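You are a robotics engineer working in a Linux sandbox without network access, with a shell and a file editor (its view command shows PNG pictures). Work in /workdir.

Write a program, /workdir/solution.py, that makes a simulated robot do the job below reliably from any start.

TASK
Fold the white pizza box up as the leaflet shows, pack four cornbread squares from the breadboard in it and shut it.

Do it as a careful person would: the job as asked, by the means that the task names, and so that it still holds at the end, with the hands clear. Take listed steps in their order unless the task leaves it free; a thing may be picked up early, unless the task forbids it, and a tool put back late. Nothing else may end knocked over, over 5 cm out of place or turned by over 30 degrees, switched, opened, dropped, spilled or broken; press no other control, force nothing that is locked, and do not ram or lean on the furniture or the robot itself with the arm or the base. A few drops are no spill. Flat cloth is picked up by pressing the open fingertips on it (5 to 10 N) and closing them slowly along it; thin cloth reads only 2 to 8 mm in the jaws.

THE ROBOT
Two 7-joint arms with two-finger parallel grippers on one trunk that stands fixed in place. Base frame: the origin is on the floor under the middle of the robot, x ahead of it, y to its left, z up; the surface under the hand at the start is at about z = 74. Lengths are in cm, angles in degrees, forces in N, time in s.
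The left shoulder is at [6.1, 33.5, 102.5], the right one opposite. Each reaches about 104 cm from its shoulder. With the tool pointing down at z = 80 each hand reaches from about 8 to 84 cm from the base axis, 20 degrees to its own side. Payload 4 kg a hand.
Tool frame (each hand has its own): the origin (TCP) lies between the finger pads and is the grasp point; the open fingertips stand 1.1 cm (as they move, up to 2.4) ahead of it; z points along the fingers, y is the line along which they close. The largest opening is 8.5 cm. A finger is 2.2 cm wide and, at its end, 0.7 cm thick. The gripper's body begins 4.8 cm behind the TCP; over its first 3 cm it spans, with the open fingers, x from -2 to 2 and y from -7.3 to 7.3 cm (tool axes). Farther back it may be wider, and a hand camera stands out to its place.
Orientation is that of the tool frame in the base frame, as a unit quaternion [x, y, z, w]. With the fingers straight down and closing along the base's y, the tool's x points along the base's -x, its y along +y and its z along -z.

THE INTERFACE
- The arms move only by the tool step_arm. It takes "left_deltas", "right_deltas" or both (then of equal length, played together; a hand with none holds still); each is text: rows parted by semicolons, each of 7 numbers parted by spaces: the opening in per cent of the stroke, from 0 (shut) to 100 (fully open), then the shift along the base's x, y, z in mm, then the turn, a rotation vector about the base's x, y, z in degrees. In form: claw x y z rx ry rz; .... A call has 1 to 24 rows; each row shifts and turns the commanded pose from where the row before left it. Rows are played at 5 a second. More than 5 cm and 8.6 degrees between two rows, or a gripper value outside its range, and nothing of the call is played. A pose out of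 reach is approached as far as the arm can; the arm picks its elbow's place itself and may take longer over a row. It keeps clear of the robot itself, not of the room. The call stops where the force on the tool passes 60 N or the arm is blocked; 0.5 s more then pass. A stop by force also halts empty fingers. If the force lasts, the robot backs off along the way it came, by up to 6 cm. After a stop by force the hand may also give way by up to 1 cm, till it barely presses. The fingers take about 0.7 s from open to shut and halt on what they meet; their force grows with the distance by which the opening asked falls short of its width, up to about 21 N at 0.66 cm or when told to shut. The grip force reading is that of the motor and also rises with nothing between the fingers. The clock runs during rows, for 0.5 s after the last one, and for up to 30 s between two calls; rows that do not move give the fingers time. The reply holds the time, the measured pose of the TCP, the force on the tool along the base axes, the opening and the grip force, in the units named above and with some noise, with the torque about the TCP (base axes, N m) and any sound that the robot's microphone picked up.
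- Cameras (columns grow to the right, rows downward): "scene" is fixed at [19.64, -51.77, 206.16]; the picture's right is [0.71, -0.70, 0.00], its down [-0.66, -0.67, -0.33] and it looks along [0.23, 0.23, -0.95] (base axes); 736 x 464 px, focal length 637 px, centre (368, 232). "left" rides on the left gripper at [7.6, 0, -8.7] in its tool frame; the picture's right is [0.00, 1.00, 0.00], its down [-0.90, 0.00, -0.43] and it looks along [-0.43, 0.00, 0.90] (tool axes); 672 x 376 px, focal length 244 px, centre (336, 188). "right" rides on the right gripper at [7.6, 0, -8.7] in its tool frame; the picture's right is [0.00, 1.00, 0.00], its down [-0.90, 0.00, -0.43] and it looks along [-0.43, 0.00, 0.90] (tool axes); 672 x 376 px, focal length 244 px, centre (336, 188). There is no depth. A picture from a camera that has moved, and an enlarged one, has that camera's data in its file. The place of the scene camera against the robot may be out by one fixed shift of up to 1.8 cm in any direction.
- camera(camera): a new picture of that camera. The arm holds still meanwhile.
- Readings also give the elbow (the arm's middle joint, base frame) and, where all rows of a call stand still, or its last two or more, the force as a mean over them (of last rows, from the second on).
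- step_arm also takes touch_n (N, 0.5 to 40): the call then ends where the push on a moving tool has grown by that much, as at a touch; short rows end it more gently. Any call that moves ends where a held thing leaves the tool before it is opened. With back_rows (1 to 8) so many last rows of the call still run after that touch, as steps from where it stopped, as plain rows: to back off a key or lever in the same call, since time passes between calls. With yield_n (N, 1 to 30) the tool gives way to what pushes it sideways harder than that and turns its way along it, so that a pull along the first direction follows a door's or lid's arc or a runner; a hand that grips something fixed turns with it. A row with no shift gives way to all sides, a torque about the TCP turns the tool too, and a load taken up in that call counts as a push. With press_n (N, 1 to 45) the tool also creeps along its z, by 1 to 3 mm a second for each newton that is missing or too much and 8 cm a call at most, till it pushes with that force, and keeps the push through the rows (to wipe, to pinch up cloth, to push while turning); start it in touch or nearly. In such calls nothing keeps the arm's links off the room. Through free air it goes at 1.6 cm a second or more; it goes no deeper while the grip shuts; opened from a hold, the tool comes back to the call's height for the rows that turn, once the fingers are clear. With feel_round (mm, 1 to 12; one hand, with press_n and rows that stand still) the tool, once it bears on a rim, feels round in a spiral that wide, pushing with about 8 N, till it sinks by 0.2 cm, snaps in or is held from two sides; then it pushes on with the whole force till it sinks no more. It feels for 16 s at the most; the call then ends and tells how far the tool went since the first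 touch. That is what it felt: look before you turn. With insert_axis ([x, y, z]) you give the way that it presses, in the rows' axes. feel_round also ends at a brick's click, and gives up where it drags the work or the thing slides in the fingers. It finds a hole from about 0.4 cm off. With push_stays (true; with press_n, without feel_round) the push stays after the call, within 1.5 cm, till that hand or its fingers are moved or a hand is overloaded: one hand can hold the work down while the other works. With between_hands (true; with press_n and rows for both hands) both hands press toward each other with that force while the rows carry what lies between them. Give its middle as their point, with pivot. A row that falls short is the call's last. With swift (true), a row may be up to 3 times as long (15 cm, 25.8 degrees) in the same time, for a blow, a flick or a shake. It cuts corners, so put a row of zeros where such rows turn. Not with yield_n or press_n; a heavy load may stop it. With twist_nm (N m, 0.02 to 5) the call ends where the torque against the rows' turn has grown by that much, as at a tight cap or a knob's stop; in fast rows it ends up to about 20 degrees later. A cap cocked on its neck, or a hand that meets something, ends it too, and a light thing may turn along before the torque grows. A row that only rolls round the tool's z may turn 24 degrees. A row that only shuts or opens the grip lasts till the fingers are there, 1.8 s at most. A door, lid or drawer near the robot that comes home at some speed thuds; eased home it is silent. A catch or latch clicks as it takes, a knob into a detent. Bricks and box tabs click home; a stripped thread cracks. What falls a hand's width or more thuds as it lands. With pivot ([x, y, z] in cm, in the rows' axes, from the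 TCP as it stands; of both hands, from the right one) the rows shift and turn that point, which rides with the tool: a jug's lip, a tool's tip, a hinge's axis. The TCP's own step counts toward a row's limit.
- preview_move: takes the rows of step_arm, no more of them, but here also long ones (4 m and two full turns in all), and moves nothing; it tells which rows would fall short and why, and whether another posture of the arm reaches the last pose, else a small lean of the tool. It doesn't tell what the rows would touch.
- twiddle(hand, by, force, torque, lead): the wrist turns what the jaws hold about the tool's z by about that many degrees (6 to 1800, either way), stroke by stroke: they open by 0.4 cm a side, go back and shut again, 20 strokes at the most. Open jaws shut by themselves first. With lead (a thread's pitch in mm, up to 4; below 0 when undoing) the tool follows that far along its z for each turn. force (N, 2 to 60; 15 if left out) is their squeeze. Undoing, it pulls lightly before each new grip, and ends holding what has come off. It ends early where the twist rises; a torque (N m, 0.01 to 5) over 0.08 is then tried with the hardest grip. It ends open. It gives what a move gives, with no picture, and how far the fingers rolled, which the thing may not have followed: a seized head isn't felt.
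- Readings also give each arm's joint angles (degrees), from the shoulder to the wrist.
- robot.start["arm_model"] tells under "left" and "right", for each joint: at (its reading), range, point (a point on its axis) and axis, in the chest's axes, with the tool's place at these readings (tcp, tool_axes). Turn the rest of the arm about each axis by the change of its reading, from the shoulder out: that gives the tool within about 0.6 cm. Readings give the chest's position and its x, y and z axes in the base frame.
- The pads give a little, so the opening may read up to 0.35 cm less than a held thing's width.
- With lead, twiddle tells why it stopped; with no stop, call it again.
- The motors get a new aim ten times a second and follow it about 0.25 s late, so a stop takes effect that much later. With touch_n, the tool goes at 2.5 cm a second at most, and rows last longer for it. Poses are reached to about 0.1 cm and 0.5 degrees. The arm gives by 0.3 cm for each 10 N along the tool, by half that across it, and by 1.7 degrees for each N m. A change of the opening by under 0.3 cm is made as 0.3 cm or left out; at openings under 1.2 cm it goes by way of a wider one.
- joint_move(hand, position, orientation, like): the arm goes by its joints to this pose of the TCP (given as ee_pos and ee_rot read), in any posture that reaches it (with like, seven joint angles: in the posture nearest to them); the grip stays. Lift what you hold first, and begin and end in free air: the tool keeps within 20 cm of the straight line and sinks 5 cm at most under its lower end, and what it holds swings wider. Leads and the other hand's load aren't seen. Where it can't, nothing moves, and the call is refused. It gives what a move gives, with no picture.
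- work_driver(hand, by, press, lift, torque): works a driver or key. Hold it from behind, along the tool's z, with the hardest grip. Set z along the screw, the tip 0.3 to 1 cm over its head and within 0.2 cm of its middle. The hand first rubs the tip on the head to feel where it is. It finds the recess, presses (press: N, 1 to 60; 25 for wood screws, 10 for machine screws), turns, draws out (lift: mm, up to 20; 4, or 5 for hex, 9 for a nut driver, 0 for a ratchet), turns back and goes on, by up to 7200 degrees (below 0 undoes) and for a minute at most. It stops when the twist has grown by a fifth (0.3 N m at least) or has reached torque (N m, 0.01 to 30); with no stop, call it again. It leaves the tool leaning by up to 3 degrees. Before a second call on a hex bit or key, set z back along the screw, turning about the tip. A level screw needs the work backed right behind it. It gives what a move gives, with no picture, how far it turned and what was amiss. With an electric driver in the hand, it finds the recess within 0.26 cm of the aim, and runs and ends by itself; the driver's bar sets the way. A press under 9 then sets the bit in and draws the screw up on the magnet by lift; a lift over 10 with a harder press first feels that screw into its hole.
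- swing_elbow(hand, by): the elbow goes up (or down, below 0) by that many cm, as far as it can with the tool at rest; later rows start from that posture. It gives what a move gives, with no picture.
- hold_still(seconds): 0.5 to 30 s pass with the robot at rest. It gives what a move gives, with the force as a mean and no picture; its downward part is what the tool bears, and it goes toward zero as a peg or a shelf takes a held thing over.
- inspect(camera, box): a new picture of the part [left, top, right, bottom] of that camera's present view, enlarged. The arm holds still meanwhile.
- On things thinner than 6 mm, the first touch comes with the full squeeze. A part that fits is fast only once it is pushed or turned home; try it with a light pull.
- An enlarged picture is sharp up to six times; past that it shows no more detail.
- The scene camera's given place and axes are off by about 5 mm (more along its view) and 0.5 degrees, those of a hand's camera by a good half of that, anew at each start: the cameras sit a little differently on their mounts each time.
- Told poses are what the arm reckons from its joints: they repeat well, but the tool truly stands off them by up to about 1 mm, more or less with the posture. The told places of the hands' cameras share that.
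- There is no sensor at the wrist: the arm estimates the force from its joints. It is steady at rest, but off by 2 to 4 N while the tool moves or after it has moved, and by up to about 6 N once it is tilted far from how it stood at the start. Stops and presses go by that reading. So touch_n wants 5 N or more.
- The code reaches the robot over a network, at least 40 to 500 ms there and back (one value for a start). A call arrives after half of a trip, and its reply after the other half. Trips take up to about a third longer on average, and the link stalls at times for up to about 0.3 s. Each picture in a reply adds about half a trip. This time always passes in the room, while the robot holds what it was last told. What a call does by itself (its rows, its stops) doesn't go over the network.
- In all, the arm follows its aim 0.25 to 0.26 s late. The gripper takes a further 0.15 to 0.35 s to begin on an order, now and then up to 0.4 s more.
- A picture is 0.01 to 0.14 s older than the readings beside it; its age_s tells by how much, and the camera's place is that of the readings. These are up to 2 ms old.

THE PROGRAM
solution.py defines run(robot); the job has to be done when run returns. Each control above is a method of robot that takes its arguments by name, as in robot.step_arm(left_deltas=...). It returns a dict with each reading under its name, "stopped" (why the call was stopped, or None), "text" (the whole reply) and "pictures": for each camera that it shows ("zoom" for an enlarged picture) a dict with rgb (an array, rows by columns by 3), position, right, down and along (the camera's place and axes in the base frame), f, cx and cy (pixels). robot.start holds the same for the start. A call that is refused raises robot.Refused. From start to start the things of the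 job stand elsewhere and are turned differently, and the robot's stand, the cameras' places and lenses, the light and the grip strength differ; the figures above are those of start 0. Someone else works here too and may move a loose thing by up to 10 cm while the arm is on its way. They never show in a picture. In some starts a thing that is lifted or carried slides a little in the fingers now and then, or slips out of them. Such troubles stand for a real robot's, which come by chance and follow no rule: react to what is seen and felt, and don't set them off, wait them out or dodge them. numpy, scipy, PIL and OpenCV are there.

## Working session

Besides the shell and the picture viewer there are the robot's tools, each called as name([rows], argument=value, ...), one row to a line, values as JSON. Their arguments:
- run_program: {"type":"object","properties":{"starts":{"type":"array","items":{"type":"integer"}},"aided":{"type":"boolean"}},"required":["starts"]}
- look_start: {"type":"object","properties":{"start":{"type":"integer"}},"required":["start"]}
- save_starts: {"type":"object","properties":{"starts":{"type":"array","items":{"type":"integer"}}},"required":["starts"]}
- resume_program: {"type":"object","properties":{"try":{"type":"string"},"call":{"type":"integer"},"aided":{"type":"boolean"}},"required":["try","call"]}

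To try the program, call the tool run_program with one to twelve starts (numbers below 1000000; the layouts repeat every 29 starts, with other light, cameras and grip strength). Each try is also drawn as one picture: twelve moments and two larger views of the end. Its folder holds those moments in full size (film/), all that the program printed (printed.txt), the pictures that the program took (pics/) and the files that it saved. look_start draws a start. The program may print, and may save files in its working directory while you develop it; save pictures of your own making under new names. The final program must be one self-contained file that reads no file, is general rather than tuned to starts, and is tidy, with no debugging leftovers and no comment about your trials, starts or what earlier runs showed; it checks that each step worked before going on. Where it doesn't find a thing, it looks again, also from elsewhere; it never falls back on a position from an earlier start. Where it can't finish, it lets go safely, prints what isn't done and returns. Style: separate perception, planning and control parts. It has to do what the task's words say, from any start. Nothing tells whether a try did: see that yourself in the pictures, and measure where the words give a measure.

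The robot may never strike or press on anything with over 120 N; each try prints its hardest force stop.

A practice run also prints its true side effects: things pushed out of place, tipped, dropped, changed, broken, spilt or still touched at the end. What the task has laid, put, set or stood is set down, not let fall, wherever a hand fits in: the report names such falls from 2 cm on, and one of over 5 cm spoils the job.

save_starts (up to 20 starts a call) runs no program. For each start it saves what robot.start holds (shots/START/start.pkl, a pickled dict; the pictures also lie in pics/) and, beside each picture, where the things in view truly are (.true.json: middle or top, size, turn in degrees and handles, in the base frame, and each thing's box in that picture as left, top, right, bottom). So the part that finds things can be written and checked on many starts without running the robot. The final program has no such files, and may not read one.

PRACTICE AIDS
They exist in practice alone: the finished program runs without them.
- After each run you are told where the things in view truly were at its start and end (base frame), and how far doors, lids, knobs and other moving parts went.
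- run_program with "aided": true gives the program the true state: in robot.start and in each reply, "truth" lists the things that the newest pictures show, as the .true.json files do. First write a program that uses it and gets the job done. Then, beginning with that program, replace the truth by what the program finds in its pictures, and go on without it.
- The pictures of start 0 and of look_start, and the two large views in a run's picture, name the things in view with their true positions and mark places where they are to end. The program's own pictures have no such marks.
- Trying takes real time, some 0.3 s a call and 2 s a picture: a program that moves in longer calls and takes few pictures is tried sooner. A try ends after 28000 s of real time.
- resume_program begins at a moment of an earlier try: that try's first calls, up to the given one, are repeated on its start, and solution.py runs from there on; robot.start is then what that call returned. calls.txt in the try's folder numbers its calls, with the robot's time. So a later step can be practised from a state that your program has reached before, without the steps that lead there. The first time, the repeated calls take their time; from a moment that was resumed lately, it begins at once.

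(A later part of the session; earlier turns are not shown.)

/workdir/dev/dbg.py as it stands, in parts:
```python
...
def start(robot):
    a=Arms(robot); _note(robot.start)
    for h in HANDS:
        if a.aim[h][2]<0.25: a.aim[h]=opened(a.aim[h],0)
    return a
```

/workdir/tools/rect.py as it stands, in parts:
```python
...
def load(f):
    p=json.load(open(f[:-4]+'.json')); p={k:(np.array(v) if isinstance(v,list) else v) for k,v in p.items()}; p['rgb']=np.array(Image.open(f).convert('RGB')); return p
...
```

```bash
cd /workdir && cat dev/dbg.py dev/j1.py dev/j2.py dev/j3.py
```

```text
N=[0]; TR={}; MUTE=[]
_call=Arms.call
def _extra(r): return [l[:230] for l in r['text'].split('\n') if l.strip() and not l.startswith(('left_','right_','chest','time_s')) and 'joints allow' not in l]
def _note(r):
    TR.clear(); sq=[]
    for t in r.get('truth') or []:
        n=t['name'].replace('white pizza box','').strip() or 'box'
        if n=='cornbread square': sq.append(t)
        else: TR[n]=t
    TR['sq']=sq
def _dcall(s,name,**k):
    r=_call(s,name,**k); N[0]+=1
    if name!='preview_move': _note(r)
    if name=='step_arm':
        e=_extra(r)
        if e: print('   #%d'%N[0],*e)
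        if r['stopped'] and 'held thing' not in r['stopped']: log(s,'STOP','left','right'); print(r['left_joint angles'],r['right_joint angles'],r['left_elbow'],r['right_elbow'])
    return r
Arms.call=_dcall
def angles():
    b=TR.get('box')
    return ('(%s %s %s %s t%s) '%(*b['centre'],b['yaw'],b['tilt']) if b else '')+' '.join(''.join(w[0] for w in n.split())+'=%.1f'%t['now'] for n,t in sorted(TR.items()) if 'now' in t and abs(t['now'])>0.35 and not any(k in n for k in MUTE))
def log(a,tag,*hs):
    print('#%d %s t=%.0f'%(N[0],tag,a.reading['time_s']),*['%s e=%s F=%s w=%.2f'%(h[0],np.round(a.pose(h)[0]-a.aim[h][0],1).tolist(),np.round(a.force(h)).astype(int).tolist(),a.pose(h)[2]) for h in hs],'|',angles())
def see():
    t=TR['box']; ya=t['yaw']; es=[]
    for n,off in (('right side',-90),('left side',90),('back wall',0),('front wall',180)):
        if n in TR: es.append(wrap(azimuth(TR[n]['axis'])-off-ya))
    return Box(t['centre'][0],t['centre'][1],ya+np.mean(es+[0]))
def proj(p,X):
    d=np.asarray(X)-p['position']; z=d@p['along']
    return np.stack([p['cx']+p['f']*(d@p['right'])/z,p['cy']+p['f']*(d@p['down'])/z],-1)
def watch(a,B,ys=(-15,33)):
    p=a.call('camera',camera='scene')['pictures']['scene']
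    uv=proj(p,np.array([B.point(x,y,0) for x in (-11,11) for y in ys]))
    lo=np.clip(uv.min(0),0,[735,463]); hi=np.clip(uv.max(0),0,[735,463])
    a.call('inspect',camera='scene',box=[int(v) for v in (*lo,*hi)]); print('   seen',len(TR)-1,[n for n in TR if 'now' not in TR[n]])
def start(robot):
    a=Arms(robot); _note(robot.start)
    for h in HANDS:
        if a.aim[h][2]<0.25: a.aim[h]=opened(a.aim[h],0)
    return a
VERB=[]
def tip(pose): return pose[0]+pose[1][:,2]*tip_length(pose[2])
def shifted(pose,by): return pose[0]+by,pose[1],pose[2]
def press(a,hand,hold,force,bias=vec(0,0,0)):
    a.travel(hand,raised(hold,2.5)); a.move(hand,[raised(hold,0.5)],step=1)
    zero=a.force(hand); z=hold[1][:,2]; C=0.11*np.eye(3)-0.05*np.outer(z,z)
    aim=hold
    for part in (0.3,0.65,1,1):
        want=part*(force*UP-bias); got=a.force(hand)-zero if part>0.3 else 0
        off=aim[0]-hold[0]-C@(want-got); aim=shifted(hold,off*min(1,3.2/np.linalg.norm(off))); a.move(hand,[aim],step=0.4)
        VERB and print('   press',np.round(a.force(hand)-zero).tolist(),np.round(tip(a.pose(hand))-tip(hold),2).tolist(),np.round(aim[0]-hold[0],2).tolist())
    log(a,'held',hand)
def unpress(a,hand):
    here=opened(a.pose(hand),0)
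    a.move(hand,[raised(here,0.1),raised(here,0.6)],step=0.4); a.move(hand,[raised(here,8)])
def find_edge(a,hand,c,preload):
    L=c.length
    a.travel(hand,c.push(L+1.5,2.5)); a.move(hand,[c.push(L+1.5,0.6)],step=2)
    u=L-preload; a.move(hand,[c.push(L+1.5,-0.25),c.push(u,-0.25)],step=0.25)
    for _ in range(3):
        log(a,'edge',hand); bent=(tip(a.pose(hand))-tip(a.aim[hand]))@c.out
        if bent>preload-0.15: break
        u-=preload-bent+0.1; a.move(hand,[c.push(u,-0.25)],step=0.25)
    print('   shift %.2f bent %.2f'%(u+bent-L,bent)); c.origin=c.origin+np.clip(u+bent-L,-0.8,0.8)*c.out
    return bent/GIVE[0]
def edge_lift(a,hand,c,top,preload=1.4):
    L=c.length; P=find_edge(a,hand,c,preload)
    a.move(hand,[c.on_edge(t,P,min(4.4,t/6)) for t in np.arange(0,top+1,3)]); log(a,'lifted',hand)
    a.move(hand,[c.on_edge(top-35*u,P*(1-u),4.4*(1-u)) for u in np.linspace(0,1,8)]+[c.push(L+1,L+2)],step=1); log(a,'released')
def one_stroke(a,hand,c,top,preload=1.25,hold=6):
    P=find_edge(a,hand,c,preload); ts=np.linspace(0,top,int(top/3)+1)
    for lo,hi in ((-1,88),(88,106),(106,130),(130,200)):
        a.move(hand,[c.stroke(t,P) for t in ts if lo<t<=hi]); log(a,'stroke %d'%hi,hand)
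    a.call('hold_still',seconds=hold); log(a,'held',hand); rest=0.657*(top-12.5)
    a.move(hand,[c.stroke(top+(rest+6-top)*u,P,0.6*(1-u)) for u in np.linspace(0,1,12)]); log(a,'back',hand)
    a.move(hand,[shifted(a.aim[hand],c.out*0.3+UP*0.8),shifted(a.aim[hand],c.out*0.5+UP*4)],step=1); log(a,'released')
def raise_panel(a,B,panel,L,places,far_x,top):
    o=lift_options(B,panel,L,places,far_x,top)[0]; print(o[1:3],o[5]); c,hold=o[3:5]
    a.rest('right'); press(a,'left',hold,27,8.5*c.out)
    (edge_lift if top<90 else one_stroke)(a,'right',c,top); a.rest('right'); unpress(a,'left'); a.rest('left')
def wall_crease(hand,B,sx,along,angles):
    cs=[Crease(B,('side',sx),WALL,along,f) for f in (1,-1)]
    return min(cs,key=lambda c:max(abs(wrist_roll(hand,c.grip(t,2,0))) for t in angles))
def take_wall(a,hand,c,r=2.3):
    a.travel(hand,c.tips(1.6,7,0,6.5)); a.move(hand,[c.tips(1.6,1.5,0,6.5)],step=1.5)
    a.move(hand,[c.tips(u,1.5,0,w) for u,w in zip(np.linspace(1.6,0,9),np.linspace(6.5,0,9))]+[c.tips(0,1.5,0,0)]*2); log(a,'pinched',hand)
    a.grip(hand,1.3); a.move(hand,[c.grip(90,r,1.3)]); a.grip(hand,0); log(a,'regrip',hand)
def carry(a,hand,A,Z):
    p,R,g=a.aim[hand]; lp=A.R.T@(p-A.centre); lR=A.R.T@R
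    n=int(np.ceil(max(np.linalg.norm(Z.centre-A.centre)/1.5,abs(wrap(Z.yaw-A.yaw))/4,1))); pts=[]
    for u in np.linspace(0,1,n+1)[1:]:
        K=Box(*(A.centre+(Z.centre-A.centre)*u)[:2],A.yaw+wrap(Z.yaw-A.yaw)*u); pts.append((K.point(*lp),K.R@lR,g))
    a.move(hand,pts); log(a,'carried',hand)
def overfold(a,hand,c,top,r=2.3):
    a.move(hand,[c.grip(t,r,0) for t in np.linspace(90,top,9)]); a.call('hold_still',seconds=6); log(a,'over',hand)
    a.move(hand,[c.grip(t,r,0) for t in np.linspace(top,85,9)]); a.grip(hand,2.5); a.move(hand,[c.grip(85,8,2.5)],step=1.5); log(a,'free')
def ear_pose(B,sx,sy,angle,z,opening,flip,wall=90,r=3.6):
    R,t=B.folded({('side',sx):wall,('ear',sx,sy):angle}).frame(('ear',sx,sy))
    return tips_at(R@vec(sx*(SIDE_X+z),sy*(EAR_Y+r),CARD/2)+t,R@axes(-sx*EX,flip*EY),opening)
def fold_ear(a,hand,B,sx,sy,top=142):
    flip=min((1,-1),key=lambda f:abs(wrist_roll(hand,ear_pose(B,sx,sy,top/2,3,0,f))))
    E=lambda angle,z,w,wall=90: ear_pose(B,sx,sy,angle,z,w,flip,wall)
    a.travel(hand,E(0,7,3.5,84)); a.move(hand,[E(0,2.7,3.5,84)],step=1.5); a.grip(hand,0); log(a,'ear grip',hand)
    a.move(hand,[E(0,2.7,0)]+[E(t,2.7,0) for t in np.linspace(0,top,19)]); a.call('hold_still',seconds=6); log(a,'ear over',hand)
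    a.move(hand,[E(t,2.7,0) for t in np.linspace(top,top-56,8)]); a.grip(hand,2.5); a.move(hand,[E(top-56,8,2.5)],step=1.5); log(a,'ear free')
def base_hold(B,hand):
    s=-1 if hand=='left' else 1
    return holding_pose(B,0,3*s,B.R@EY*s,35)

def front_crease(B,along=0,hand='left'):
    return min((Crease(B,'front',10.14,along,f) for f in (1,-1)),key=lambda c:abs(wrist_roll(hand,c.push(5,0))))
def front_a(a,B,top=87,hand='left'):
    c=min((Crease(B,'top',5.22,0,f) for f in (1,-1)),key=lambda c:abs(wrist_roll(hand,c.push(5,0))))
    P=find_edge(a,hand,c,1.5); L=c.length
    pts=[c.on_edge(t,np.interp(t,[6,18,60,90],[P,21,20,20]),min(3.5,t/9)) for t in np.arange(0,top+1,3)]
    for k in range(0,len(pts),10): a.move(hand,pts[k:k+10]); log(a,'lifting %d'%(3*k+27),hand)
    a.call('hold_still',seconds=3); log(a,'held',hand)
    a.move(hand,[c.on_edge(top-35*u,18*(1-u),3.5*(1-u)) for u in np.linspace(0,1,8)]+[c.push(L+1.5,L+2)],step=1); log(a,'released')
def roll_point(wall,bend,r,side=0.15):
    d=lambda t: vec(*cos_sin(t))
    top=np.interp(bend,[60,110,143,155,165,172,180],[0,10,12,36,56,70,90])
    return vec(0,0.15)+4.92*d(wall)+0.64*d(wall+top)+r*d(wall+bend)+side*d(wall+bend-90)
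def front_b(a,c,top=58,hand='left'):
    G=lambda wall,bend,r=2.2,w=0: c.tips(*roll_point(wall,bend,r,0),90-wall-bend,w)
    a.travel(hand,G(0,66,6.5,4.6)); a.move(hand,[G(0,66,2.2,4.6)],step=1.5)
    a.move(hand,[G(0,66,2.2,w) for w in np.linspace(4.2,0,7)]+[G(0,66)]*2); log(a,'pinched',hand)
    a.move(hand,[G(0,b,1.75) for b in np.linspace(66,110,8)]); a.call('hold_still',seconds=3); log(a,'bent',hand,'right')
    a.move(hand,[G(t,b) for t,b in zip(np.linspace(0,top,12),np.interp(np.linspace(0,1,12),[0,0.6,1],[110,70,62]))]); a.call('hold_still',seconds=5); log(a,'raised',hand)
    a.move(hand,[G(t,62) for t in np.linspace(top,35,5)]); a.grip(hand,3); a.move(hand,[G(35,62,6.5,3)],step=1.5); log(a,'free')
def straddle(c,O,lean,w,squeeze=0):
    p,R,_=c.tips(*O,lean,w,inward=-w/2); return p,R,max(0,w-squeeze)
def wall_point(wall,r):
    cc,s=cos_sin(wall); return vec(r*cc+0.15*s,0.15+r*s-0.15*cc)
def front_c(a,c,hand='left'):
    a.travel(hand,straddle(c,(8,6),50,8.5),92); a.move(hand,[straddle(c,(7,2.0),50,8.5),straddle(c,(3.9,2.0),50,8.5)],step=1); log(a,'under',hand)
    a.move(hand,[straddle(c,wall_point(t,4.3),np.interp(t,[30,50,84],[50,55,70]),8.5) for t in np.linspace(30,84,10)]); log(a,'up',hand)
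    O=wall_point(84,4.3)
    a.move(hand,[straddle(c,O,70,w) for w in np.linspace(8.1,4.9,9)]); log(a,'closed',hand)
    pts=[]; bends=np.arange(45,181,5)
    for bend in bends:
        wall=np.interp(bend,[45,90,130,165],[84,85,88,91])
        I=roll_point(wall,bend,np.interp(bend,[80,180],[3.8,3.3])); O=wall_point(wall,np.interp(bend,[45,90,120,145,180],[4.3,3.8,2.7,1.9,1.7]))
        d=I-O; pts.append(straddle(c,O-vec(0,np.interp(bend,[60,100,130,160],[0,0.3,0.2,0])),max(0,azimuth(vec(-d[0],d[1]))),np.linalg.norm(d),np.interp(bend,[60,100],[0,0.2])))
    for k in range(0,len(pts),4): a.move(hand,[p for p in pts[k:k+4] for _ in (0,1)],loose=True); log(a,'roll %d (%.2f)'%(bends[k+3],pts[k+3][2]),hand,'right')
    a.move(hand,[opened(a.aim[hand],0.5)]*3,loose=True); log(a,'squeezed',hand)
def top_pose(B,x=7.0):
    R=leaning(-B.R@EY,B.R@EX,28)
    return tips_at(B.point(x,-BASE_Y+0.5,5.55),R,y=0.6*np.sign(R[2,1]*-1))
def press_top(a,B):
    unpress(a,'right'); resync(a,'right'); P=top_pose(B); print('gap',hand_gap(P,a.aim['left']),wrist_roll('right',P),reach_margin('right',[P]))
    a.travel('right',raised(P,2.5)); a.move('right',[raised(P,0.3)],step=1); log(a,'above','left','right'); n=a.clicks
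    for d in np.arange(0.5,3.1,0.5):
        a.move('right',[raised(P,-d)],step=0.25,loose=True); log(a,'press %.1f'%d,'left','right')
        if a.clicks>n or a.force('right')[2]>42: break
    a.move('right',[P,raised(P,5)],step=0.7); log(a,'off','left')
    a.grip('left',3); a.move('left',[raised(a.aim['left'],7)],step=1.5,loose=True); log(a,'free')
def resync(a,hand): a.aim[hand]=opened(a.pose(hand),a.aim[hand][2])
def lid_point(back,lid,s,side=0.0):
    d=lambda t: vec(*cos_sin(t))
    return vec(0,0.15)+4.89*d(back)+s*d(back+lid)+side*d(back+lid-90)
def back_crease(B,along=0,hand='right'):
    return min((Crease(B,'back',22.2,along,f) for f in (1,-1)),key=lambda c:abs(wrist_roll(hand,c.push(15,0))))
def raise_lid(a,B,top=88,flap=100,hand='right'):
    c=back_crease(B)
    G=lambda back,fl,r=2.2,w=0: c.tips(*(lid_point(back,0,17.33)+r*vec(*cos_sin(back+fl))),90-back-fl,w)
    a.travel(hand,G(0,flap,6.5,4)); a.move(hand,[G(0,flap,2.2,4)],step=1.5); a.move(hand,[G(0,flap,2.2,w) for w in (3,2,1,0,0)]); log(a,'flap gripped',hand)
    F=lambda t: np.interp(t,[0,45,90],[flap,60,45])
    print('gap',hand_gap(G(top,F(top)),a.aim['left']))
    for ts in np.array_split(np.linspace(0,top,24),3): a.move(hand,[G(t,F(t)) for t in ts]); log(a,'lid %d'%ts[-1],hand)
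    a.call('hold_still',seconds=6); log(a,'held',hand)
    a.move(hand,[G(t,f) for t,f in zip(np.linspace(top,50,10),np.linspace(F(top),flap-15,10))]); a.grip(hand,3); log(a,'opened',hand)
    a.move(hand,[G(50,flap-15,7,3)],step=1.5,loose=True); log(a,'free')
def lid_push(c,total,s=14.5):
    back=min(total,90); lean=np.interp(total,[40,90,135],[65,30,0])
    return c.tips(*lid_point(back,total-back,s,0.15),lean,inward=PAD)
def shut_lid(a,B,hand='right'):
    c=back_crease(B); P=lid_push(c,38)
    a.travel(hand,shifted(P,-7*P[1][:,2]),100); a.move(hand,[P],step=1.5); log(a,'behind',hand)
    for lo,hi in ((38,90),(90,125),(125,140),(140,160),(160,170),(170,176),(176,181),(181,184)):
        if lo==125: unpress(a,'left'); a.rest('left')
        a.move(hand,[lid_push(c,t) for t in np.linspace(lo,hi,int((hi-lo)/2.5)+2)[1:]]); log(a,'lid %d'%hi,hand)
    a.call('hold_still',seconds=6); log(a,'held',hand)
    a.move(hand,[lid_push(c,t) for t in (180,177,174)],step=0.5); log(a,'eased',hand)
    a.move(hand,[raised(a.aim[hand],10)],step=1); log(a,'off',hand)
def settle(a,hand):
    d=a.pose(hand)[0]-a.aim[hand][0]
    if np.abs(d).max()>0.12: print('   drift',hand,np.round(d,2).tolist())
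    resync(a,hand)
def find_edge(a,hand,c,preload):
    L=c.length
    a.travel(hand,c.push(L+1.5,2.0)); a.move(hand,[c.push(L+1.5,0.6)],step=0.7); settle(a,hand)
    u=L-preload; a.move(hand,[c.push(L+1.5,-0.4),c.push(u,-0.4)],step=0.25)
    for _ in range(3):
        log(a,'edge',hand); bent=(tip(a.pose(hand))-tip(a.aim[hand]))@c.out
        if bent>preload-0.15: break
        if bent<0.3: raise Trouble('no edge')
        u-=preload-bent+0.1; a.move(hand,[c.push(u,-0.4)],step=0.25)
    print('   shift %.2f bent %.2f'%(u+bent-L,bent)); c.origin=c.origin+np.clip(u+bent-L+0.15,-0.8,0.8)*c.out
    return (bent+0.15)/GIVE[0]
def sweep(c,t,part=1.0):
    L=c.length; cc,s=cos_sin(t); r=L-0.9
    f=part*SPRING/L*np.clip((t-25)/20,0,1)*vec(s,-cc)
    if t<=90: p=vec(L*cc+0.15*s+0.65,np.interp(s,[0.42,1],[0.3,L-1.25]))
    else: p=vec(r*cc+0.15*s,0.15+r*s-0.15*cc)+np.interp(t,[90,125],[1,0])*vec(0.65,-0.5)
    return c.push(*(p-GIVE*f),np.interp(t,[87,130],[0,12]))
def two_stroke(a,hand,c,top,preload=1.25,hold=6):
    L=c.length; P=find_edge(a,hand,c,preload)
    a.move(hand,[c.stroke(t,P) for t in np.arange(0,61,3)]+[c.stroke(60,P)]*3); log(a,'lifted',hand)
    a.move(hand,[c.stroke(60-30*u,P,1-u) for u in np.linspace(0,1,7)]+[c.push(L+1.6,L/2+0.5),c.push(L+1.6,0.4)],step=1); log(a,'released',hand); settle(a,hand)
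    ts=np.linspace(15,top,int((top-15)/4)+1)
    ok=a.move(hand,[sweep(c,t) for t in ts if t<70],step=1,touch_n=16); log(a,'swept',hand)
    if not ok: raise Trouble('flat')
    a.move(hand,[sweep(c,t) for t in ts if t>=70],step=1)
    a.call('hold_still',seconds=hold); log(a,'held',hand); rest=0.657*(top-12.5)
    if top<120: a.move(hand,[sweep(c,top+(rest-top)*u,1-u) for u in np.linspace(0,1,8)]+[shifted(sweep(c,rest,0),c.out*0.8)],step=1)
    else: a.move(hand,[c.stroke(top+(rest+6-top)*u,0,0.5*(1-u)) for u in np.linspace(0,1,12)])
    log(a,'back',hand)
    a.move(hand,[shifted(a.aim[hand],c.out*0.2+UP*1.0),shifted(a.aim[hand],c.out*0.5+UP*4)],step=1); log(a,'released',hand)
def fold_panel(a,B,panel,L,places,far_x,top,hold_s=6):
    o=lift_options(B,panel,L,places,far_x,top)[0]; print(np.round(o[1:3],1),o[5]); c,hold=o[3:5]
    a.rest('right'); press(a,'left',hold,27,8.5*c.out)
    two_stroke(a,'right',c,top,hold=hold_s); a.rest('right'); unpress(a,'left'); a.rest('left')
def front_pinch(B,w,back=0.0,sx=1):
    side=sx*B.R@EX; R=leaning(-side,side,40)
    return tips_at(B.point(4.8*sx,-BASE_Y+0.32,4.2)-back*R[:,2],R,w)
def pinch_front(a,B):
    a.travel('left',front_pinch(B,2.4,4)); a.move('left',[front_pinch(B,2.4)],step=1.5); a.grip('left',0.3); log(a,'front held','left')
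def free_front(a,B):
    a.grip('left',2.4); a.move('left',[front_pinch(B,2.4,7)],step=1.5,loose=True)
def stand_lid(a,B,top=105,flap=51,hand='right'):
    c=back_crease(B,2)
    def G(T,fl,r=2.2,w=0):
        b=min(T*0.9,89); return c.tips(*(lid_point(b,T-b,17.33)+r*vec(*cos_sin(T+fl))),90-T-fl,w)
    a.travel(hand,G(0,flap+8,6.5,4.2)); a.move(hand,[G(0,flap+8,2.4,4.2)],step=1.5); a.move(hand,[G(0,flap+8,2.4,w) for w in (3,2,1,0,0)]); log(a,'flap gripped',hand)
    F=lambda t: np.interp(t,[0,20,top],[flap+8,flap,flap-20])
    print('gap',hand_gap(G(top,F(top)),a.aim['left']))
    for ts in np.array_split(np.linspace(0,top,30),2): a.move(hand,[G(t,F(t),2.4) for t in ts]); log(a,'lid %d'%ts[-1],hand)
    a.call('hold_still',seconds=5); log(a,'held',hand)
    a.move(hand,[G(t,f,2.4) for t,f in zip(np.linspace(top,44,14),np.linspace(F(top),flap,14))]); a.grip(hand,3); log(a,'opened',hand)
    a.move(hand,[G(44,flap,7,3)],step=1.5,loose=True); log(a,'free')
def both(a,left,right,**o):
    r=a.call('step_arm',left_deltas=a.rows(a.aim['left'],left),right_deltas=a.rows(a.aim['right'],right),**o)
    a.aim['left'],a.aim['right']=left[-1],right[-1]
    if r['stopped']: raise Trouble(r['stopped'])
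def pack(a,B,h='left'):
    todo=sorted([t for t in TR['sq'] if t['centre'][1]>-5],key=lambda t:t['centre'][1])
    for q,(x,y),cmd in zip(todo,((3.4,3.5),(-3.4,-3.3),(3.4,-3.3)),(4.3,4.25,4.2)):
        R=min((leaning(heading(q['yaw']+s)) for s in (90,-90)),key=lambda R:abs(wrist_roll(h,(vec(*q['centre']),R,0))))
        P=tips_at(vec(*q['centre'][:2],76.3),R,5.7)
        a.travel(h,raised(P,4),84); a.move(h,[raised(P,3)]); settle(a,h); a.move(h,[P],step=1.5); a.move(h,[opened(P,cmd)]*4); g=a.reading[h+'_gripper_force']; print(cmd,g,a.pose(h)[2])
        R=min((leaning(s*B.R@EY) for s in (1,-1)),key=lambda R:abs(wrist_roll(h,(B.centre,R,0))))
        Q=opened(tips_at(B.point(x,y,1.6),R,5.7),cmd)
        a.move(h,[raised(a.aim[h],5.8)],step=1.5); a.move(h,a.route(h,raised(Q,5.8),80),step=2.5); a.move(h,[Q],step=1); log(a,'down g=%.1f/%.1f'%(g,a.reading[h+'_gripper_force']),h)
        a.move(h,[opened(Q,5.1)]*3); a.move(h,[raised(a.aim[h],6)],step=1.5,loose=True)
    print([(np.round(B.R.T@(t['centre']-B.centre),1).tolist(),t['yaw']) for t in TR['sq']])
W=7.5
def lid_pose(c,T):
    if T>=146:
        O=vec(0.25,3.8); ss=np.linspace(4,9,101); s=ss[np.argmin([abs(np.linalg.norm(lid_point(90,T-90,s,0.15)-O)-W) for s in ss])]
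        I=lid_point(90,T-90,s,0.15); lean=azimuth(vec(O[0]-I[0],I[1]-O[1]))
    else:
        b=min(T,90); s=np.interp(T,[40,70,100,146],[16,14.5,11,6.15]); I=lid_point(b,T-b,s,0.15); lean=np.interp(T,[40,90,146],[60,50,42])
    return c.tips(*I,lean,W,inward=W/2+np.interp(T,[100,140],[0.6,0]))
def flap_pose(B,u,z,lean=10):
    out=-B.R@EY; return tips_at(B.point(0,BASE_Y+u,z),leaning(out,out,lean),x=-1.1)
def flap_point(T,f,r):
    return lid_point(90,T-90,17.33)+r*vec(*cos_sin(T+f))+0.15*vec(*cos_sin(T+f-90))
def edge_at(pose,x=0,y=0): return pose[0]+pose[1]@vec(x,y,tip_length(pose[2]))
def shut(a,B):
    h='right'; c=back_crease(B); pinch_front(a,B); P=lid_pose(c,30)
    a.travel(h,shifted(P,c.out*4),95); a.move(h,[P],step=1.5); settle(a,h); log(a,'behind',h)
    print('gap',hand_gap(lid_pose(c,148),a.aim['left']),hand_gap(lid_pose(c,165),flap_pose(B,-17,6.2)),wrist_roll('left',flap_pose(B,-17,6.2)))
    for lo,hi in ((30,90),(90,125),(125,149)):
        a.move(h,[lid_pose(c,t) for t in np.linspace(lo,hi,int((hi-lo)/2.5)+2)[1:]]); log(a,'lid %d'%hi,h)
    free_front(a,B); log(a,'freed',h)
    S=flap_pose(B,*flap_point(149,30,3.0)); a.travel('left',shifted(S,UP*2-c.out*2),92); a.move('left',[S],step=1); settle(a,'left'); a.call('camera',camera='left'); log(a,'over flap',h)
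    us=np.linspace(0,1,17)[1:]; Ts=149+13*us; fs=40+65*us; give=0.6*np.clip((fs-51)/54,0,1)
    L=[shifted(flap_pose(B,*flap_point(T,f,3.0)),g*c.out) for T,f,g in zip(Ts,fs,give)]; Rr=[shifted(lid_pose(c,T),-g*c.out) for T,g in zip(Ts,give)]
    for k in (0,8): both(a,L[k:k+8],Rr[k:k+8]); log(a,'tuck','left','right')
    want=0.15-flap_point(162,107,3.0)[0]
    for _ in range(3):
        pr=a.pose(h); D=(edge_at(pr,y=pr[2]/2*np.sign(pr[1][:,1]@c.out))-edge_at(a.pose('left'),x=-1.1))@c.out; print('   span %.2f want %.2f'%(D,want))
        if D<want+0.15: break
        d=min(D-want,0.7); both(a,[shifted(a.aim['left'],0.9*d*c.out)],[shifted(a.aim[h],-0.5*d*c.out)]); log(a,'more','left','right')
    off=a.aim[h][0]-lid_pose(c,162)[0]; l0=a.aim['left']; z0=flap_point(162,105,3.0)[1]; us=np.linspace(0,1,7)[1:]
    both(a,[raised(l0,(6.0-z0)*min(1,1.5*u)) for u in us],[shifted(lid_pose(c,162+9*u),off) for u in us]); log(a,'in','left','right')
    l0=a.aim['left']; both(a,[shifted(l0,-c.out*2.5*u+UP*0.5*u) for u in us],[shifted(lid_pose(c,171),off*(1-u)) for u in us]); log(a,'let go','right')
    S=flap_pose(B,-15.3,9.5); a.move('left',[raised(a.aim['left'],3.5),S],step=1.5)
    both(a,[raised(S,-4.2*u) for u in us],[lid_pose(c,171+7*u) for u in us]); log(a,'down','left','right')
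    a.move('left',[raised(S,-4.9)],step=0.25); a.call('hold_still',seconds=5); log(a,'home','left','right')
    a.move(h,[shifted(a.aim[h],UP*1.5+c.out*1.0),shifted(a.aim[h],UP*7+c.out*2)],step=1,loose=True); a.move('left',[S],step=0.7); log(a,'off')
    a.rest('left'); a.rest('right'); watch(a,B,(-11,11)); log(a,'end'); a.call('hold_still',seconds=30); log(a,'later')
```

```bash
cd /workdir && for f in e14 e13 e22 e23 e24; do echo "## $f"; cat dev/$f.py; done; cat tools/mont.py tools/rect.py tools/kin.py; ls shots/1 shots/1/pics; cat shots/1/pics/000_scene.json; python3 -c "
import json
d=json.load(open('shots/1/pics/000_scene.true.json'))
print(json.dumps(d)[:3000])"
```

```text
## e14
def run(robot):
    a=start(robot); B=see(); edge=24
    a.rest('left'); a.rest('right'); watch(a,B)
    raise_panel(a,B,('side',1),WALL,(-3.5,0,3.5),edge+59,87); B=see()
    W=Box(48,-20,180)
    c=wall_crease('right',W,1,0,(90,145)); flip=np.sign(c.axis@np.cross(UP,c.out))
    take_wall(a,'right',Crease(B,('side',1),WALL,0,flip)); carry(a,'right',B,W); overfold(a,'right',c,145)
    B=see(); raise_panel(a,B,('side',-1),WALL,(-2,0,2),edge+59,150); B=see()
    watch(a,B); B=see()
    for h,o,sy in (('right','left',1),('left','right',-1)):
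        hold=base_hold(B,o); press(a,o,hold,12)
        for sx in (1,-1): fold_ear(a,h,B,sx,sy)
        if sy>0: a.rest(h); unpress(a,o); a.rest(o); watch(a,B); B=see()
    c=front_crease(B); front_a(a,B); front_b(a,c); front_c(a,c)
## e13
def run(robot):
    a=start(robot); B=see(); MUTE.extend(['back ear','front ear','side'])
    a.aim['right']=shifted(a.aim['right'],vec(-0.5,0.3,-1.2))
    front_c(a,front_crease(B,-4.5)); press_top(a,B)
## e22
def run(robot):
    a=start(robot); MUTE.extend(['ear','side','front','inner','top']); edge=24
    a.rest('left'); a.rest('right'); B=see(); watch(a,B); B=see()
    fold_panel(a,B,('wing',-1),TUCK,(-2,0,2),edge+59,159); B=see()
    fold_panel(a,B,('wing',1),TUCK,(-2,0,2),edge+59,159); B=see()
    fold_panel(a,B,'flap',TUCK,(-3,0,3),edge+59,84,3); B=see(); watch(a,B); B=see()
    pinch_front(a,B); stand_lid(a,B); a.rest('right'); free_front(a,B); a.rest('left'); a.call('camera',camera='scene'); log(a,'end')
    q=min(TR['sq'],key=lambda t:t['centre'][0]); print(q); h='left'
    R=min((leaning(heading(q['yaw']+s)) for s in (90,-90)),key=lambda R:abs(wrist_roll(h,(vec(*q['centre']),R,0))))
    P=tips_at(vec(*q['centre'][:2],76.0),R,5.8)
    a.travel(h,raised(P,6)); a.call('camera',camera=h); a.move(h,[P],step=1.5)
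    for w in (5.2,4.8,5.2,4.7,5.2,4.6,5.2,4.5,5.2,4.4,5.2,4.3):
        a.move(h,[opened(P,w)]*4,loose=True); print(w,a.reading['left_grip_width'],a.reading['left_gripper_force'])
## e23
def run(robot):
    a=start(robot); MUTE.extend(['ear','side','front','inner','top']); B=see(); sq=TR['sq']
    a.call('camera',camera='scene'); print(TR['sq']); pack(a,B); a.rest('left'); watch(a,B); B=see(); shut(a,B)
## e24
def run(robot):
    a=start(robot); MUTE.extend(['ear','side','front','inner','top']); B=see(); c=back_crease(B); h='right'
    a.move(h,[shifted(a.aim[h],UP*1.5+c.out*1.0),shifted(a.aim[h],UP*7+c.out*3)],step=1,loose=True); log(a,'right off'); a.call('hold_still',seconds=5); log(a,'alone')
    S=flap_pose(B,-15.3,9.5); a.move('left',[raised(a.aim['left'],3.5),S],step=1.5); settle(a,'left')
    for z in (5.8,5.2,4.8,4.5): a.move('left',[raised(S,z-9.5)],step=0.4); log(a,'down %.1f'%z,'left')
    a.call('hold_still',seconds=5); log(a,'home','left')
    a.move('left',[S],step=0.5); log(a,'off')
    a.rest('left'); a.rest('right'); watch(a,B,(-11,11)); log(a,'end')
    for _ in range(2): a.call('hold_still',seconds=30); log(a,'later')
import sys
from PIL import Image, ImageDraw
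def mont(out,files,cols=2,scale=1.0,label=True):
    ims=[Image.open(f).convert('RGB') for f in files]
    w=max(i.width for i in ims);h=max(i.height for i in ims)
    w2,h2=int(w*scale),int(h*scale)
    W=Image.new('RGB',(w2*cols,h2*((len(ims)+cols-1)//cols)))
    for k,(i,f) in enumerate(zip(ims,files)):
        i=i.resize((int(i.width*scale),int(i.height*scale)),Image.LANCZOS)
        if label:
            d=ImageDraw.Draw(i); t='/'.join(f.split('/')[-3:]).replace('pics/','')
            d.rectangle([0,0,6*len(t)+4,12],fill=(0,0,0)); d.text((2,0),t,fill=(255,255,0))
        W.paste(i,(w2*(k%cols),h2*(k//cols)))
    W.save(out)
if __name__=='__main__':
    mont(sys.argv[1],sys.argv[4:],int(sys.argv[2]),float(sys.argv[3]))
import json,numpy as np,cv2
from PIL import Image
def load(f):
    p=json.load(open(f[:-4]+'.json')); p={k:(np.array(v) if isinstance(v,list) else v) for k,v in p.items()}; p['rgb']=np.array(Image.open(f).convert('RGB')); return p
def proj(p,X):
    d=X-p['position']; z=d@p['along']
    return np.stack([p['cx']+p['f']*(d@p['right'])/z,p['cy']+p['f']*(d@p['down'])/z],-1)
def rect(p,c,yaw,xr,yr,res,z):
    xs=np.arange(xr[0],xr[1],res); ys=np.arange(yr[0],yr[1],res)
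    Y,X=np.meshgrid(ys,xs)
    a=np.radians(yaw)
    W=np.stack([c[0]+X*np.cos(a)-Y*np.sin(a),c[1]+X*np.sin(a)+Y*np.cos(a),np.full_like(X,z)],-1)
    uv=proj(p,W).astype(np.float32)-0.5
    return cv2.remap(p['rgb'],uv[...,0],uv[...,1],cv2.INTER_CUBIC)
import numpy as np,pickle
from scipy.spatial.transform import Rotation as Rot
from scipy.optimize import least_squares
M=pickle.load(open('/workdir/shots/0/start.pkl','rb'))['arm_model']; CH=np.array([0,0,102.47])
def rod(a,t):
    K=np.array([[0,-a[2],a[1]],[a[2],0,-a[0]],[-a[1],a[0],0]]); return np.eye(3)+np.sin(t)*K+(1-np.cos(t))*K@K
def fk(h,q):
    m=M[h]; R=np.eye(3); t=np.zeros(3); pts=[]
    for a,p,q0,qi in zip(m['axis'],m['point'],m['at'],q):
        a=np.array(a)/np.linalg.norm(a); p=np.array(p); pts.append(R@p+t+CH)
        Ri=rod(a,np.radians(qi-q0)); t=t+R@(p-Ri@p); R=R@Ri
    return R@np.array(m['tcp'])+t+CH,R@np.array(m['tool_axes']).T,pts
def ik(h,p,R,q0=None):
    m=M[h]; lo,hi=np.array(m['range'],float).T
    if q0 is None: q0=np.array([0,30,-10,85,0,70,0.])
    def f(q):
        a,Ra,pts=fk(h,q); return np.r_[a-p,30*Rot.from_matrix(Ra@R.T).as_rotvec(),0.002*(q-q0)*[1,1,1,1,1,1,0.01]]
    s=least_squares(f,np.clip(q0,lo+1,hi-1),bounds=(lo,hi)); return s.x,np.linalg.norm(s.fun[:6])
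shots/1:
pics
start.pkl

shots/1/pics:
000_left.json
000_left.png
000_left.true.json
000_right.json
000_right.png
000_right.true.json
000_scene.json
000_scene.png
000_scene.true.json
{"position": [41.96, -83.9, 142.68], "right": [0.9612, -0.2757, 0.0], "down": [-0.183, -0.6381, -0.7479], "along": [0.2062, 0.7189, -0.6638], "f": 450.4, "cx": 368.0, "cy": 232.0, "age_s": 0.11}{"time_s": 0.0, "things": [{"name": "white pizza box", "centre": [60.8, -18.3, 74.1], "size": [17.3, 18.3, 0.3], "yaw": 166.0, "tilt": 0, "foot_top_z": [74.0, 74.3], "box": [327, 226, 414, 288]}, {"name": "cornbread square", "centre": [68.2, 7.6, 76.5], "size": [4.6, 5.2, 3.0], "yaw": 90.0, "tilt": 0, "foot_top_z": [75.0, 78.0], "box": [357, 165, 380, 185]}, {"name": "white pizza box inside", "top": [60.7, -18.4, 74.3], "size": [14.6, 14.6], "yaw": 166.0}, {"name": "cornbread square", "centre": [59.3, 15.9, 76.5], "size": [4.6, 5.2, 3.0], "yaw": 91.0, "tilt": 0, "foot_top_z": [75.0, 78.0], "box": [319, 153, 339, 173]}, {"name": "cornbread square", "centre": [59.0, 7.9, 76.5], "size": [4.6, 5.2, 3.0], "yaw": 87.0, "tilt": 0, "foot_top_z": [75.0, 78.0], "box": [322, 170, 345, 190]}, {"name": "cornbread square", "centre": [68.5, 15.6, 76.5], "size": [4.6, 5.2, 3.0], "yaw": 85.0, "tilt": 0, "foot_top_z": [75.0, 78.0], "box": [351, 149, 372, 168]}, {"name": "white pizza box right side", "centre": [50.0, -15.6, 74.1], "moves": "turns", "axis": [0.24, 0.97, 0.0], "pivot": [52.4, -16.2, 74.1], "now": 0.0, "shut_open": [90.0, 0.0], "box": [303, 229, 330, 288]}, {"name": "white pizza box right back ear", "centre": [47.2, -26.8, 74.1], "handles": [[47.1, -28.9, 74.1]], "moves": "turns", "axis": [-0.97, 0.24, 0.0], "pivot": [47.8, -24.1, 74.1], "now": 0.0, "shut_open": [90.0, 0.0], "box": [303, 287, 326, 311]}, {"name":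 "white pizza box back wall", "centre": [57.9, -29.5, 74.1], "moves": "turns", "axis": [-0.97, 0.24, 0.0], "pivot": [58.5, -27.2, 74.1], "now": -0.0, "shut_open": [90.0, 0.0], "box": [327, 286, 416, 309]}, {"name": "white pizza box right front ear", "centre": [52.9, -4.2, 74.1], "handles": [[53.8, -2.1, 74.1]], "moves": "turns", "axis": [0.97, -0.24, 0.0], "pivot": [52.1, -7.0, 74.1], "now": -0.0, "shut_open": [90.0, 0.0], "box": [309, 212, 329, 229]}, {"name": "white pizza box front wall", "centre": [63.6, -7.0, 74.1], "moves": "turns", "axis": [0.97, -0.24, 0.0], "pivot": [63.0, -9.4, 74.1], "now": -0.0, "shut_open": [90.0, 0.0], "box": [329, 213, 405, 228]}, {"name": "white pizza box right lid wing", "centre": [45.3, -38.2, 74.1], "handles": [[43.7, -38.9, 74.1]], "moves": "turns", "axis": [0.24, 0.97, 0.0], "pivot": [47.3, -38.3, 74.1], "now": 0.0, "shut_open": [90.0, 0.0], "box": [302, 310, 329, 388]}, {"name": "napkin", "centre": [60.7, 32.2, 75.8], "corners": [[48.8, 28.3, 75.5], [70.3, 28.4, 74.1], [69.5, 37.9, 74.8], [49.6, 41.0, 74.1]], "top_z": 80.1, "own_corners": [[64.8, 34.4, 74.1], [70.3, 28.4, 74.1], [62.2, 23.3, 74.1], [49.6, 41.0, 74.1]], "lies_open": 0.29, "box": [275, 117, 355, 156]}, {"name": "white pizza box wall top", "centre": [64.3, -4.3, 74.1], "moves": "turns", "axis": [0.97, -0.24, 0.0], "pivot": [64.2, -4.6, 74.1], "now": -0.0, "shut_open": [90.0, 0.0], "box": [331, 211, 401, 214]}, {"name": "white pizza box left side", "centre": [71.5, -21.0, 74.1], "moves": "turns", "axis": [-0.24, -0.97, 0.0], "pivot": [69.2, -2
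```

```bash
cd /workdir && cat tools/summ.py; python3 tools/mont.py work/a.png 2 1.0 shots/0/pics/000_scene.png shots/0/pics/000_right.png shots/1/pics/000_scene.png shots/1/pics/000_right.png shots/5/pics/000_scene.png shots/5/pics/000_left.png; python3 - <<'E'
import json,pickle,numpy as np
for s in range(29):
    T={}
    sq=[]
    for cam in ('scene','left','right'):
        for t in json.load(open(f'shots/{s}/pics/000_{cam}.true.json'))['things']:
            if t['name']=='cornbread square':
                if t['centre'] not in [q['centre'] for q in sq]: sq.append(t)
            else: T.setdefault(t['name'],t)
    st=pickle.load(open(f'shots/{s}/start.pkl','rb'))
    b=T['white pizza box']; 
    o=[k for k in T if 'pizza' not in k]
    sc=json.load(open(f'shots/{s}/pics/000_scene.json'))
    print(s,b['centre'][:2],b['yaw'],'|',[(k[:5],T[k].get('centre',T[k].get('top'))[:2],T[k].get('yaw')) for k in o],len(sq),'cam',np.round(sc['position']).tolist(),sc['f'])
E
```

```text
import json,pickle,numpy as np
for s in range(29):
    T={}
    cb=[]
    for c in ['scene','left','right']:
        for t in json.load(open(f'shots/{s}/pics/000_{c}.true.json'))['things']:
            if t['name']=='cornbread square':
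                if t['centre'] not in [x['centre'] for x in cb]: cb.append(t)
            else: T[t['name']]=t
    d=pickle.load(open(f'shots/{s}/start.pkl','rb'))
    b=T.get('white pizza box'); bb=T.get('breadboard',{'centre':np.round(np.mean([x['centre'] for x in cb],0),1),'yaw':None,'size':None})
    print(s,'box',b['centre'],b['yaw'],b['size'][:2],'board',bb['centre'],bb['yaw'],len(cb),cb[0]['size'],[(n,T[n]['centre'][:2]) for n in T if 'pizza' not in n and n!='breadboard'],'L',d['left_ee_pos'],'R',d['right_ee_pos'],'cam',d['pictures']['scene']['position'],d['pictures']['scene']['f'],d['pictures']['left']['f'],d['chest position'])
0 [63.2, -27.6] 161.0 | [('bread', [55.6, 1.2], 95.0), ('napki', [55.7, 22.2], None)] 4 cam [20.0, -52.0, 206.0] 637.4
1 [60.8, -18.3] 166.0 | [('napki', [60.7, 32.2], None)] 4 cam [42.0, -84.0, 143.0] 450.4
2 [59.9, -22.7] -166.0 | [('napki', [55.7, 32.2], None), ('bread', [55.3, 8.5], -57.0)] 4 cam [35.0, -8.0, 182.0] 537.3
3 [61.1, -10.9] 79.0 | [('napki', [65.7, 37.2], None)] 4 cam [30.0, 11.0, 211.0] 637.4
4 [52.9, -38.7] 95.0 | [('bread', [64.8, -2.9], 95.0), ('napki', [55.7, 22.2], None)] 4 cam [32.0, 4.0, 170.0] 539.8
5 [57.1, -29.4] 57.0 | [('napki', [55.7, 27.2], None), ('bread', [62.6, 2.8], -94.0)] 4 cam [36.0, -6.0, 177.0] 508.9
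6 [64.3, -20.0] 73.0 | [] 4 cam [15.0, 1.0, 206.0] 637.4
7 [63.8, -25.8] 51.0 | [('bread', [68.1, 9.3], -97.0), ('napki', [65.7, 32.2], None)] 4 cam [46.0, -44.0, 171.0] 529.4
8 [59.3, -11.8] 160.0 | [('napki', [55.7, 42.2], None), ('bread', [64.3, 20.8], -84.0)] 4 cam [37.0, 21.0, 171.0] 544.7
9 [63.5, -16.7] 140.0 | [('napki', [60.7, 32.2], None), ('bread', [68.0, 13.7], 85.0)] 4 cam [37.0, -38.0, 170.0] 410.6
10 [55.1, -26.9] 165.0 | [] 4 cam [42.0, 0.0, 174.0] 553.9
11 [67.9, -14.2] 155.0 | [('bread', [58.5, 11.8], -70.0)] 4 cam [45.0, -26.0, 172.0] 532.1
12 [66.0, -15.7] 177.0 | [('bread', [66.1, 18.8], -16.0), ('napki', [55.7, 42.2], None)] 4 cam [36.0, 11.0, 174.0] 546.3
13 [52.2, -25.3] 166.0 | [] 4 cam [33.0, -9.0, 174.0] 493.3
14 [64.4, -17.7] 113.0 | [('bread', [64.8, 14.8], 167.0)] 4 cam [-3.0, -134.0, 169.0] 637.4
15 [60.5, -30.0] 147.0 | [('bread', [58.4, 7.1], -80.0), ('napki', [55.7, 27.2], None)] 4 cam [21.0, -51.0, 205.0] 637.4
16 [51.3, -27.5] -163.0 | [('bread', [54.9, 8.7], 146.0)] 4 cam [35.0, -5.0, 179.0] 446.6
17 [60.9, -28.3] 164.0 | [('napki', [60.7, 22.2], None), ('bread', [61.0, 0.7], 83.0)] 4 cam [44.0, -19.0, 177.0] 484.0
18 [63.9, -18.5] -158.0 | [('napki', [65.7, 37.2], None)] 4 cam [49.0, 13.0, 176.0] 602.9
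19 [57.2, -20.4] 105.0 | [('napki', [55.7, 37.2], None), ('bread', [60.6, 14.9], -81.0)] 4 cam [24.0, -18.0, 207.0] 637.4
20 [64.0, -26.1] 180.0 | [('napki', [60.7, 27.2], None), ('bread', [64.9, 7.2], 171.0)] 4 cam [44.0, 8.0, 171.0] 521.7
21 [60.5, -21.9] 114.0 | [('napki', [60.7, 27.2], None)] 4 cam [30.0, 3.0, 170.0] 571.5
22 [68.2, -9.1] 157.0 | [('napki', [65.7, 37.2], None), ('bread', [71.7, 20.0], -89.0)] 4 cam [48.0, -21.0, 176.0] 465.6
23 [68.1, -28.4] 168.0 | [('napki', [60.7, 27.2], None), ('bread', [68.3, 7.0], -108.0)] 4 cam [43.0, -25.0, 179.0] 613.3
24 [70.0, -28.9] 146.0 | [('napki', [65.7, 22.2], None), ('bread', [65.5, 1.6], 83.0)] 4 cam [49.0, -54.0, 172.0] 437.2
25 [61.6, -26.9] 142.0 | [('bread', [60.3, 11.2], 80.0), ('napki', [55.7, 32.2], None)] 4 cam [25.0, -57.0, 206.0] 569.1
26 [61.5, -17.1] 119.0 | [('napki', [65.7, 32.2], None), ('bread', [66.2, 12.0], -6.0)] 4 cam [45.0, -1.0, 176.0] 431.6
27 [66.6, -25.8] -179.0 | [('napki', [65.7, 27.2], None), ('bread', [69.6, 7.8], -74.0)] 4 cam [44.0, -9.0, 177.0] 501.1
28 [61.2, -29.1] 34.0 | [] 4 cam [47.0, -1.0, 173.0] 450.1
```

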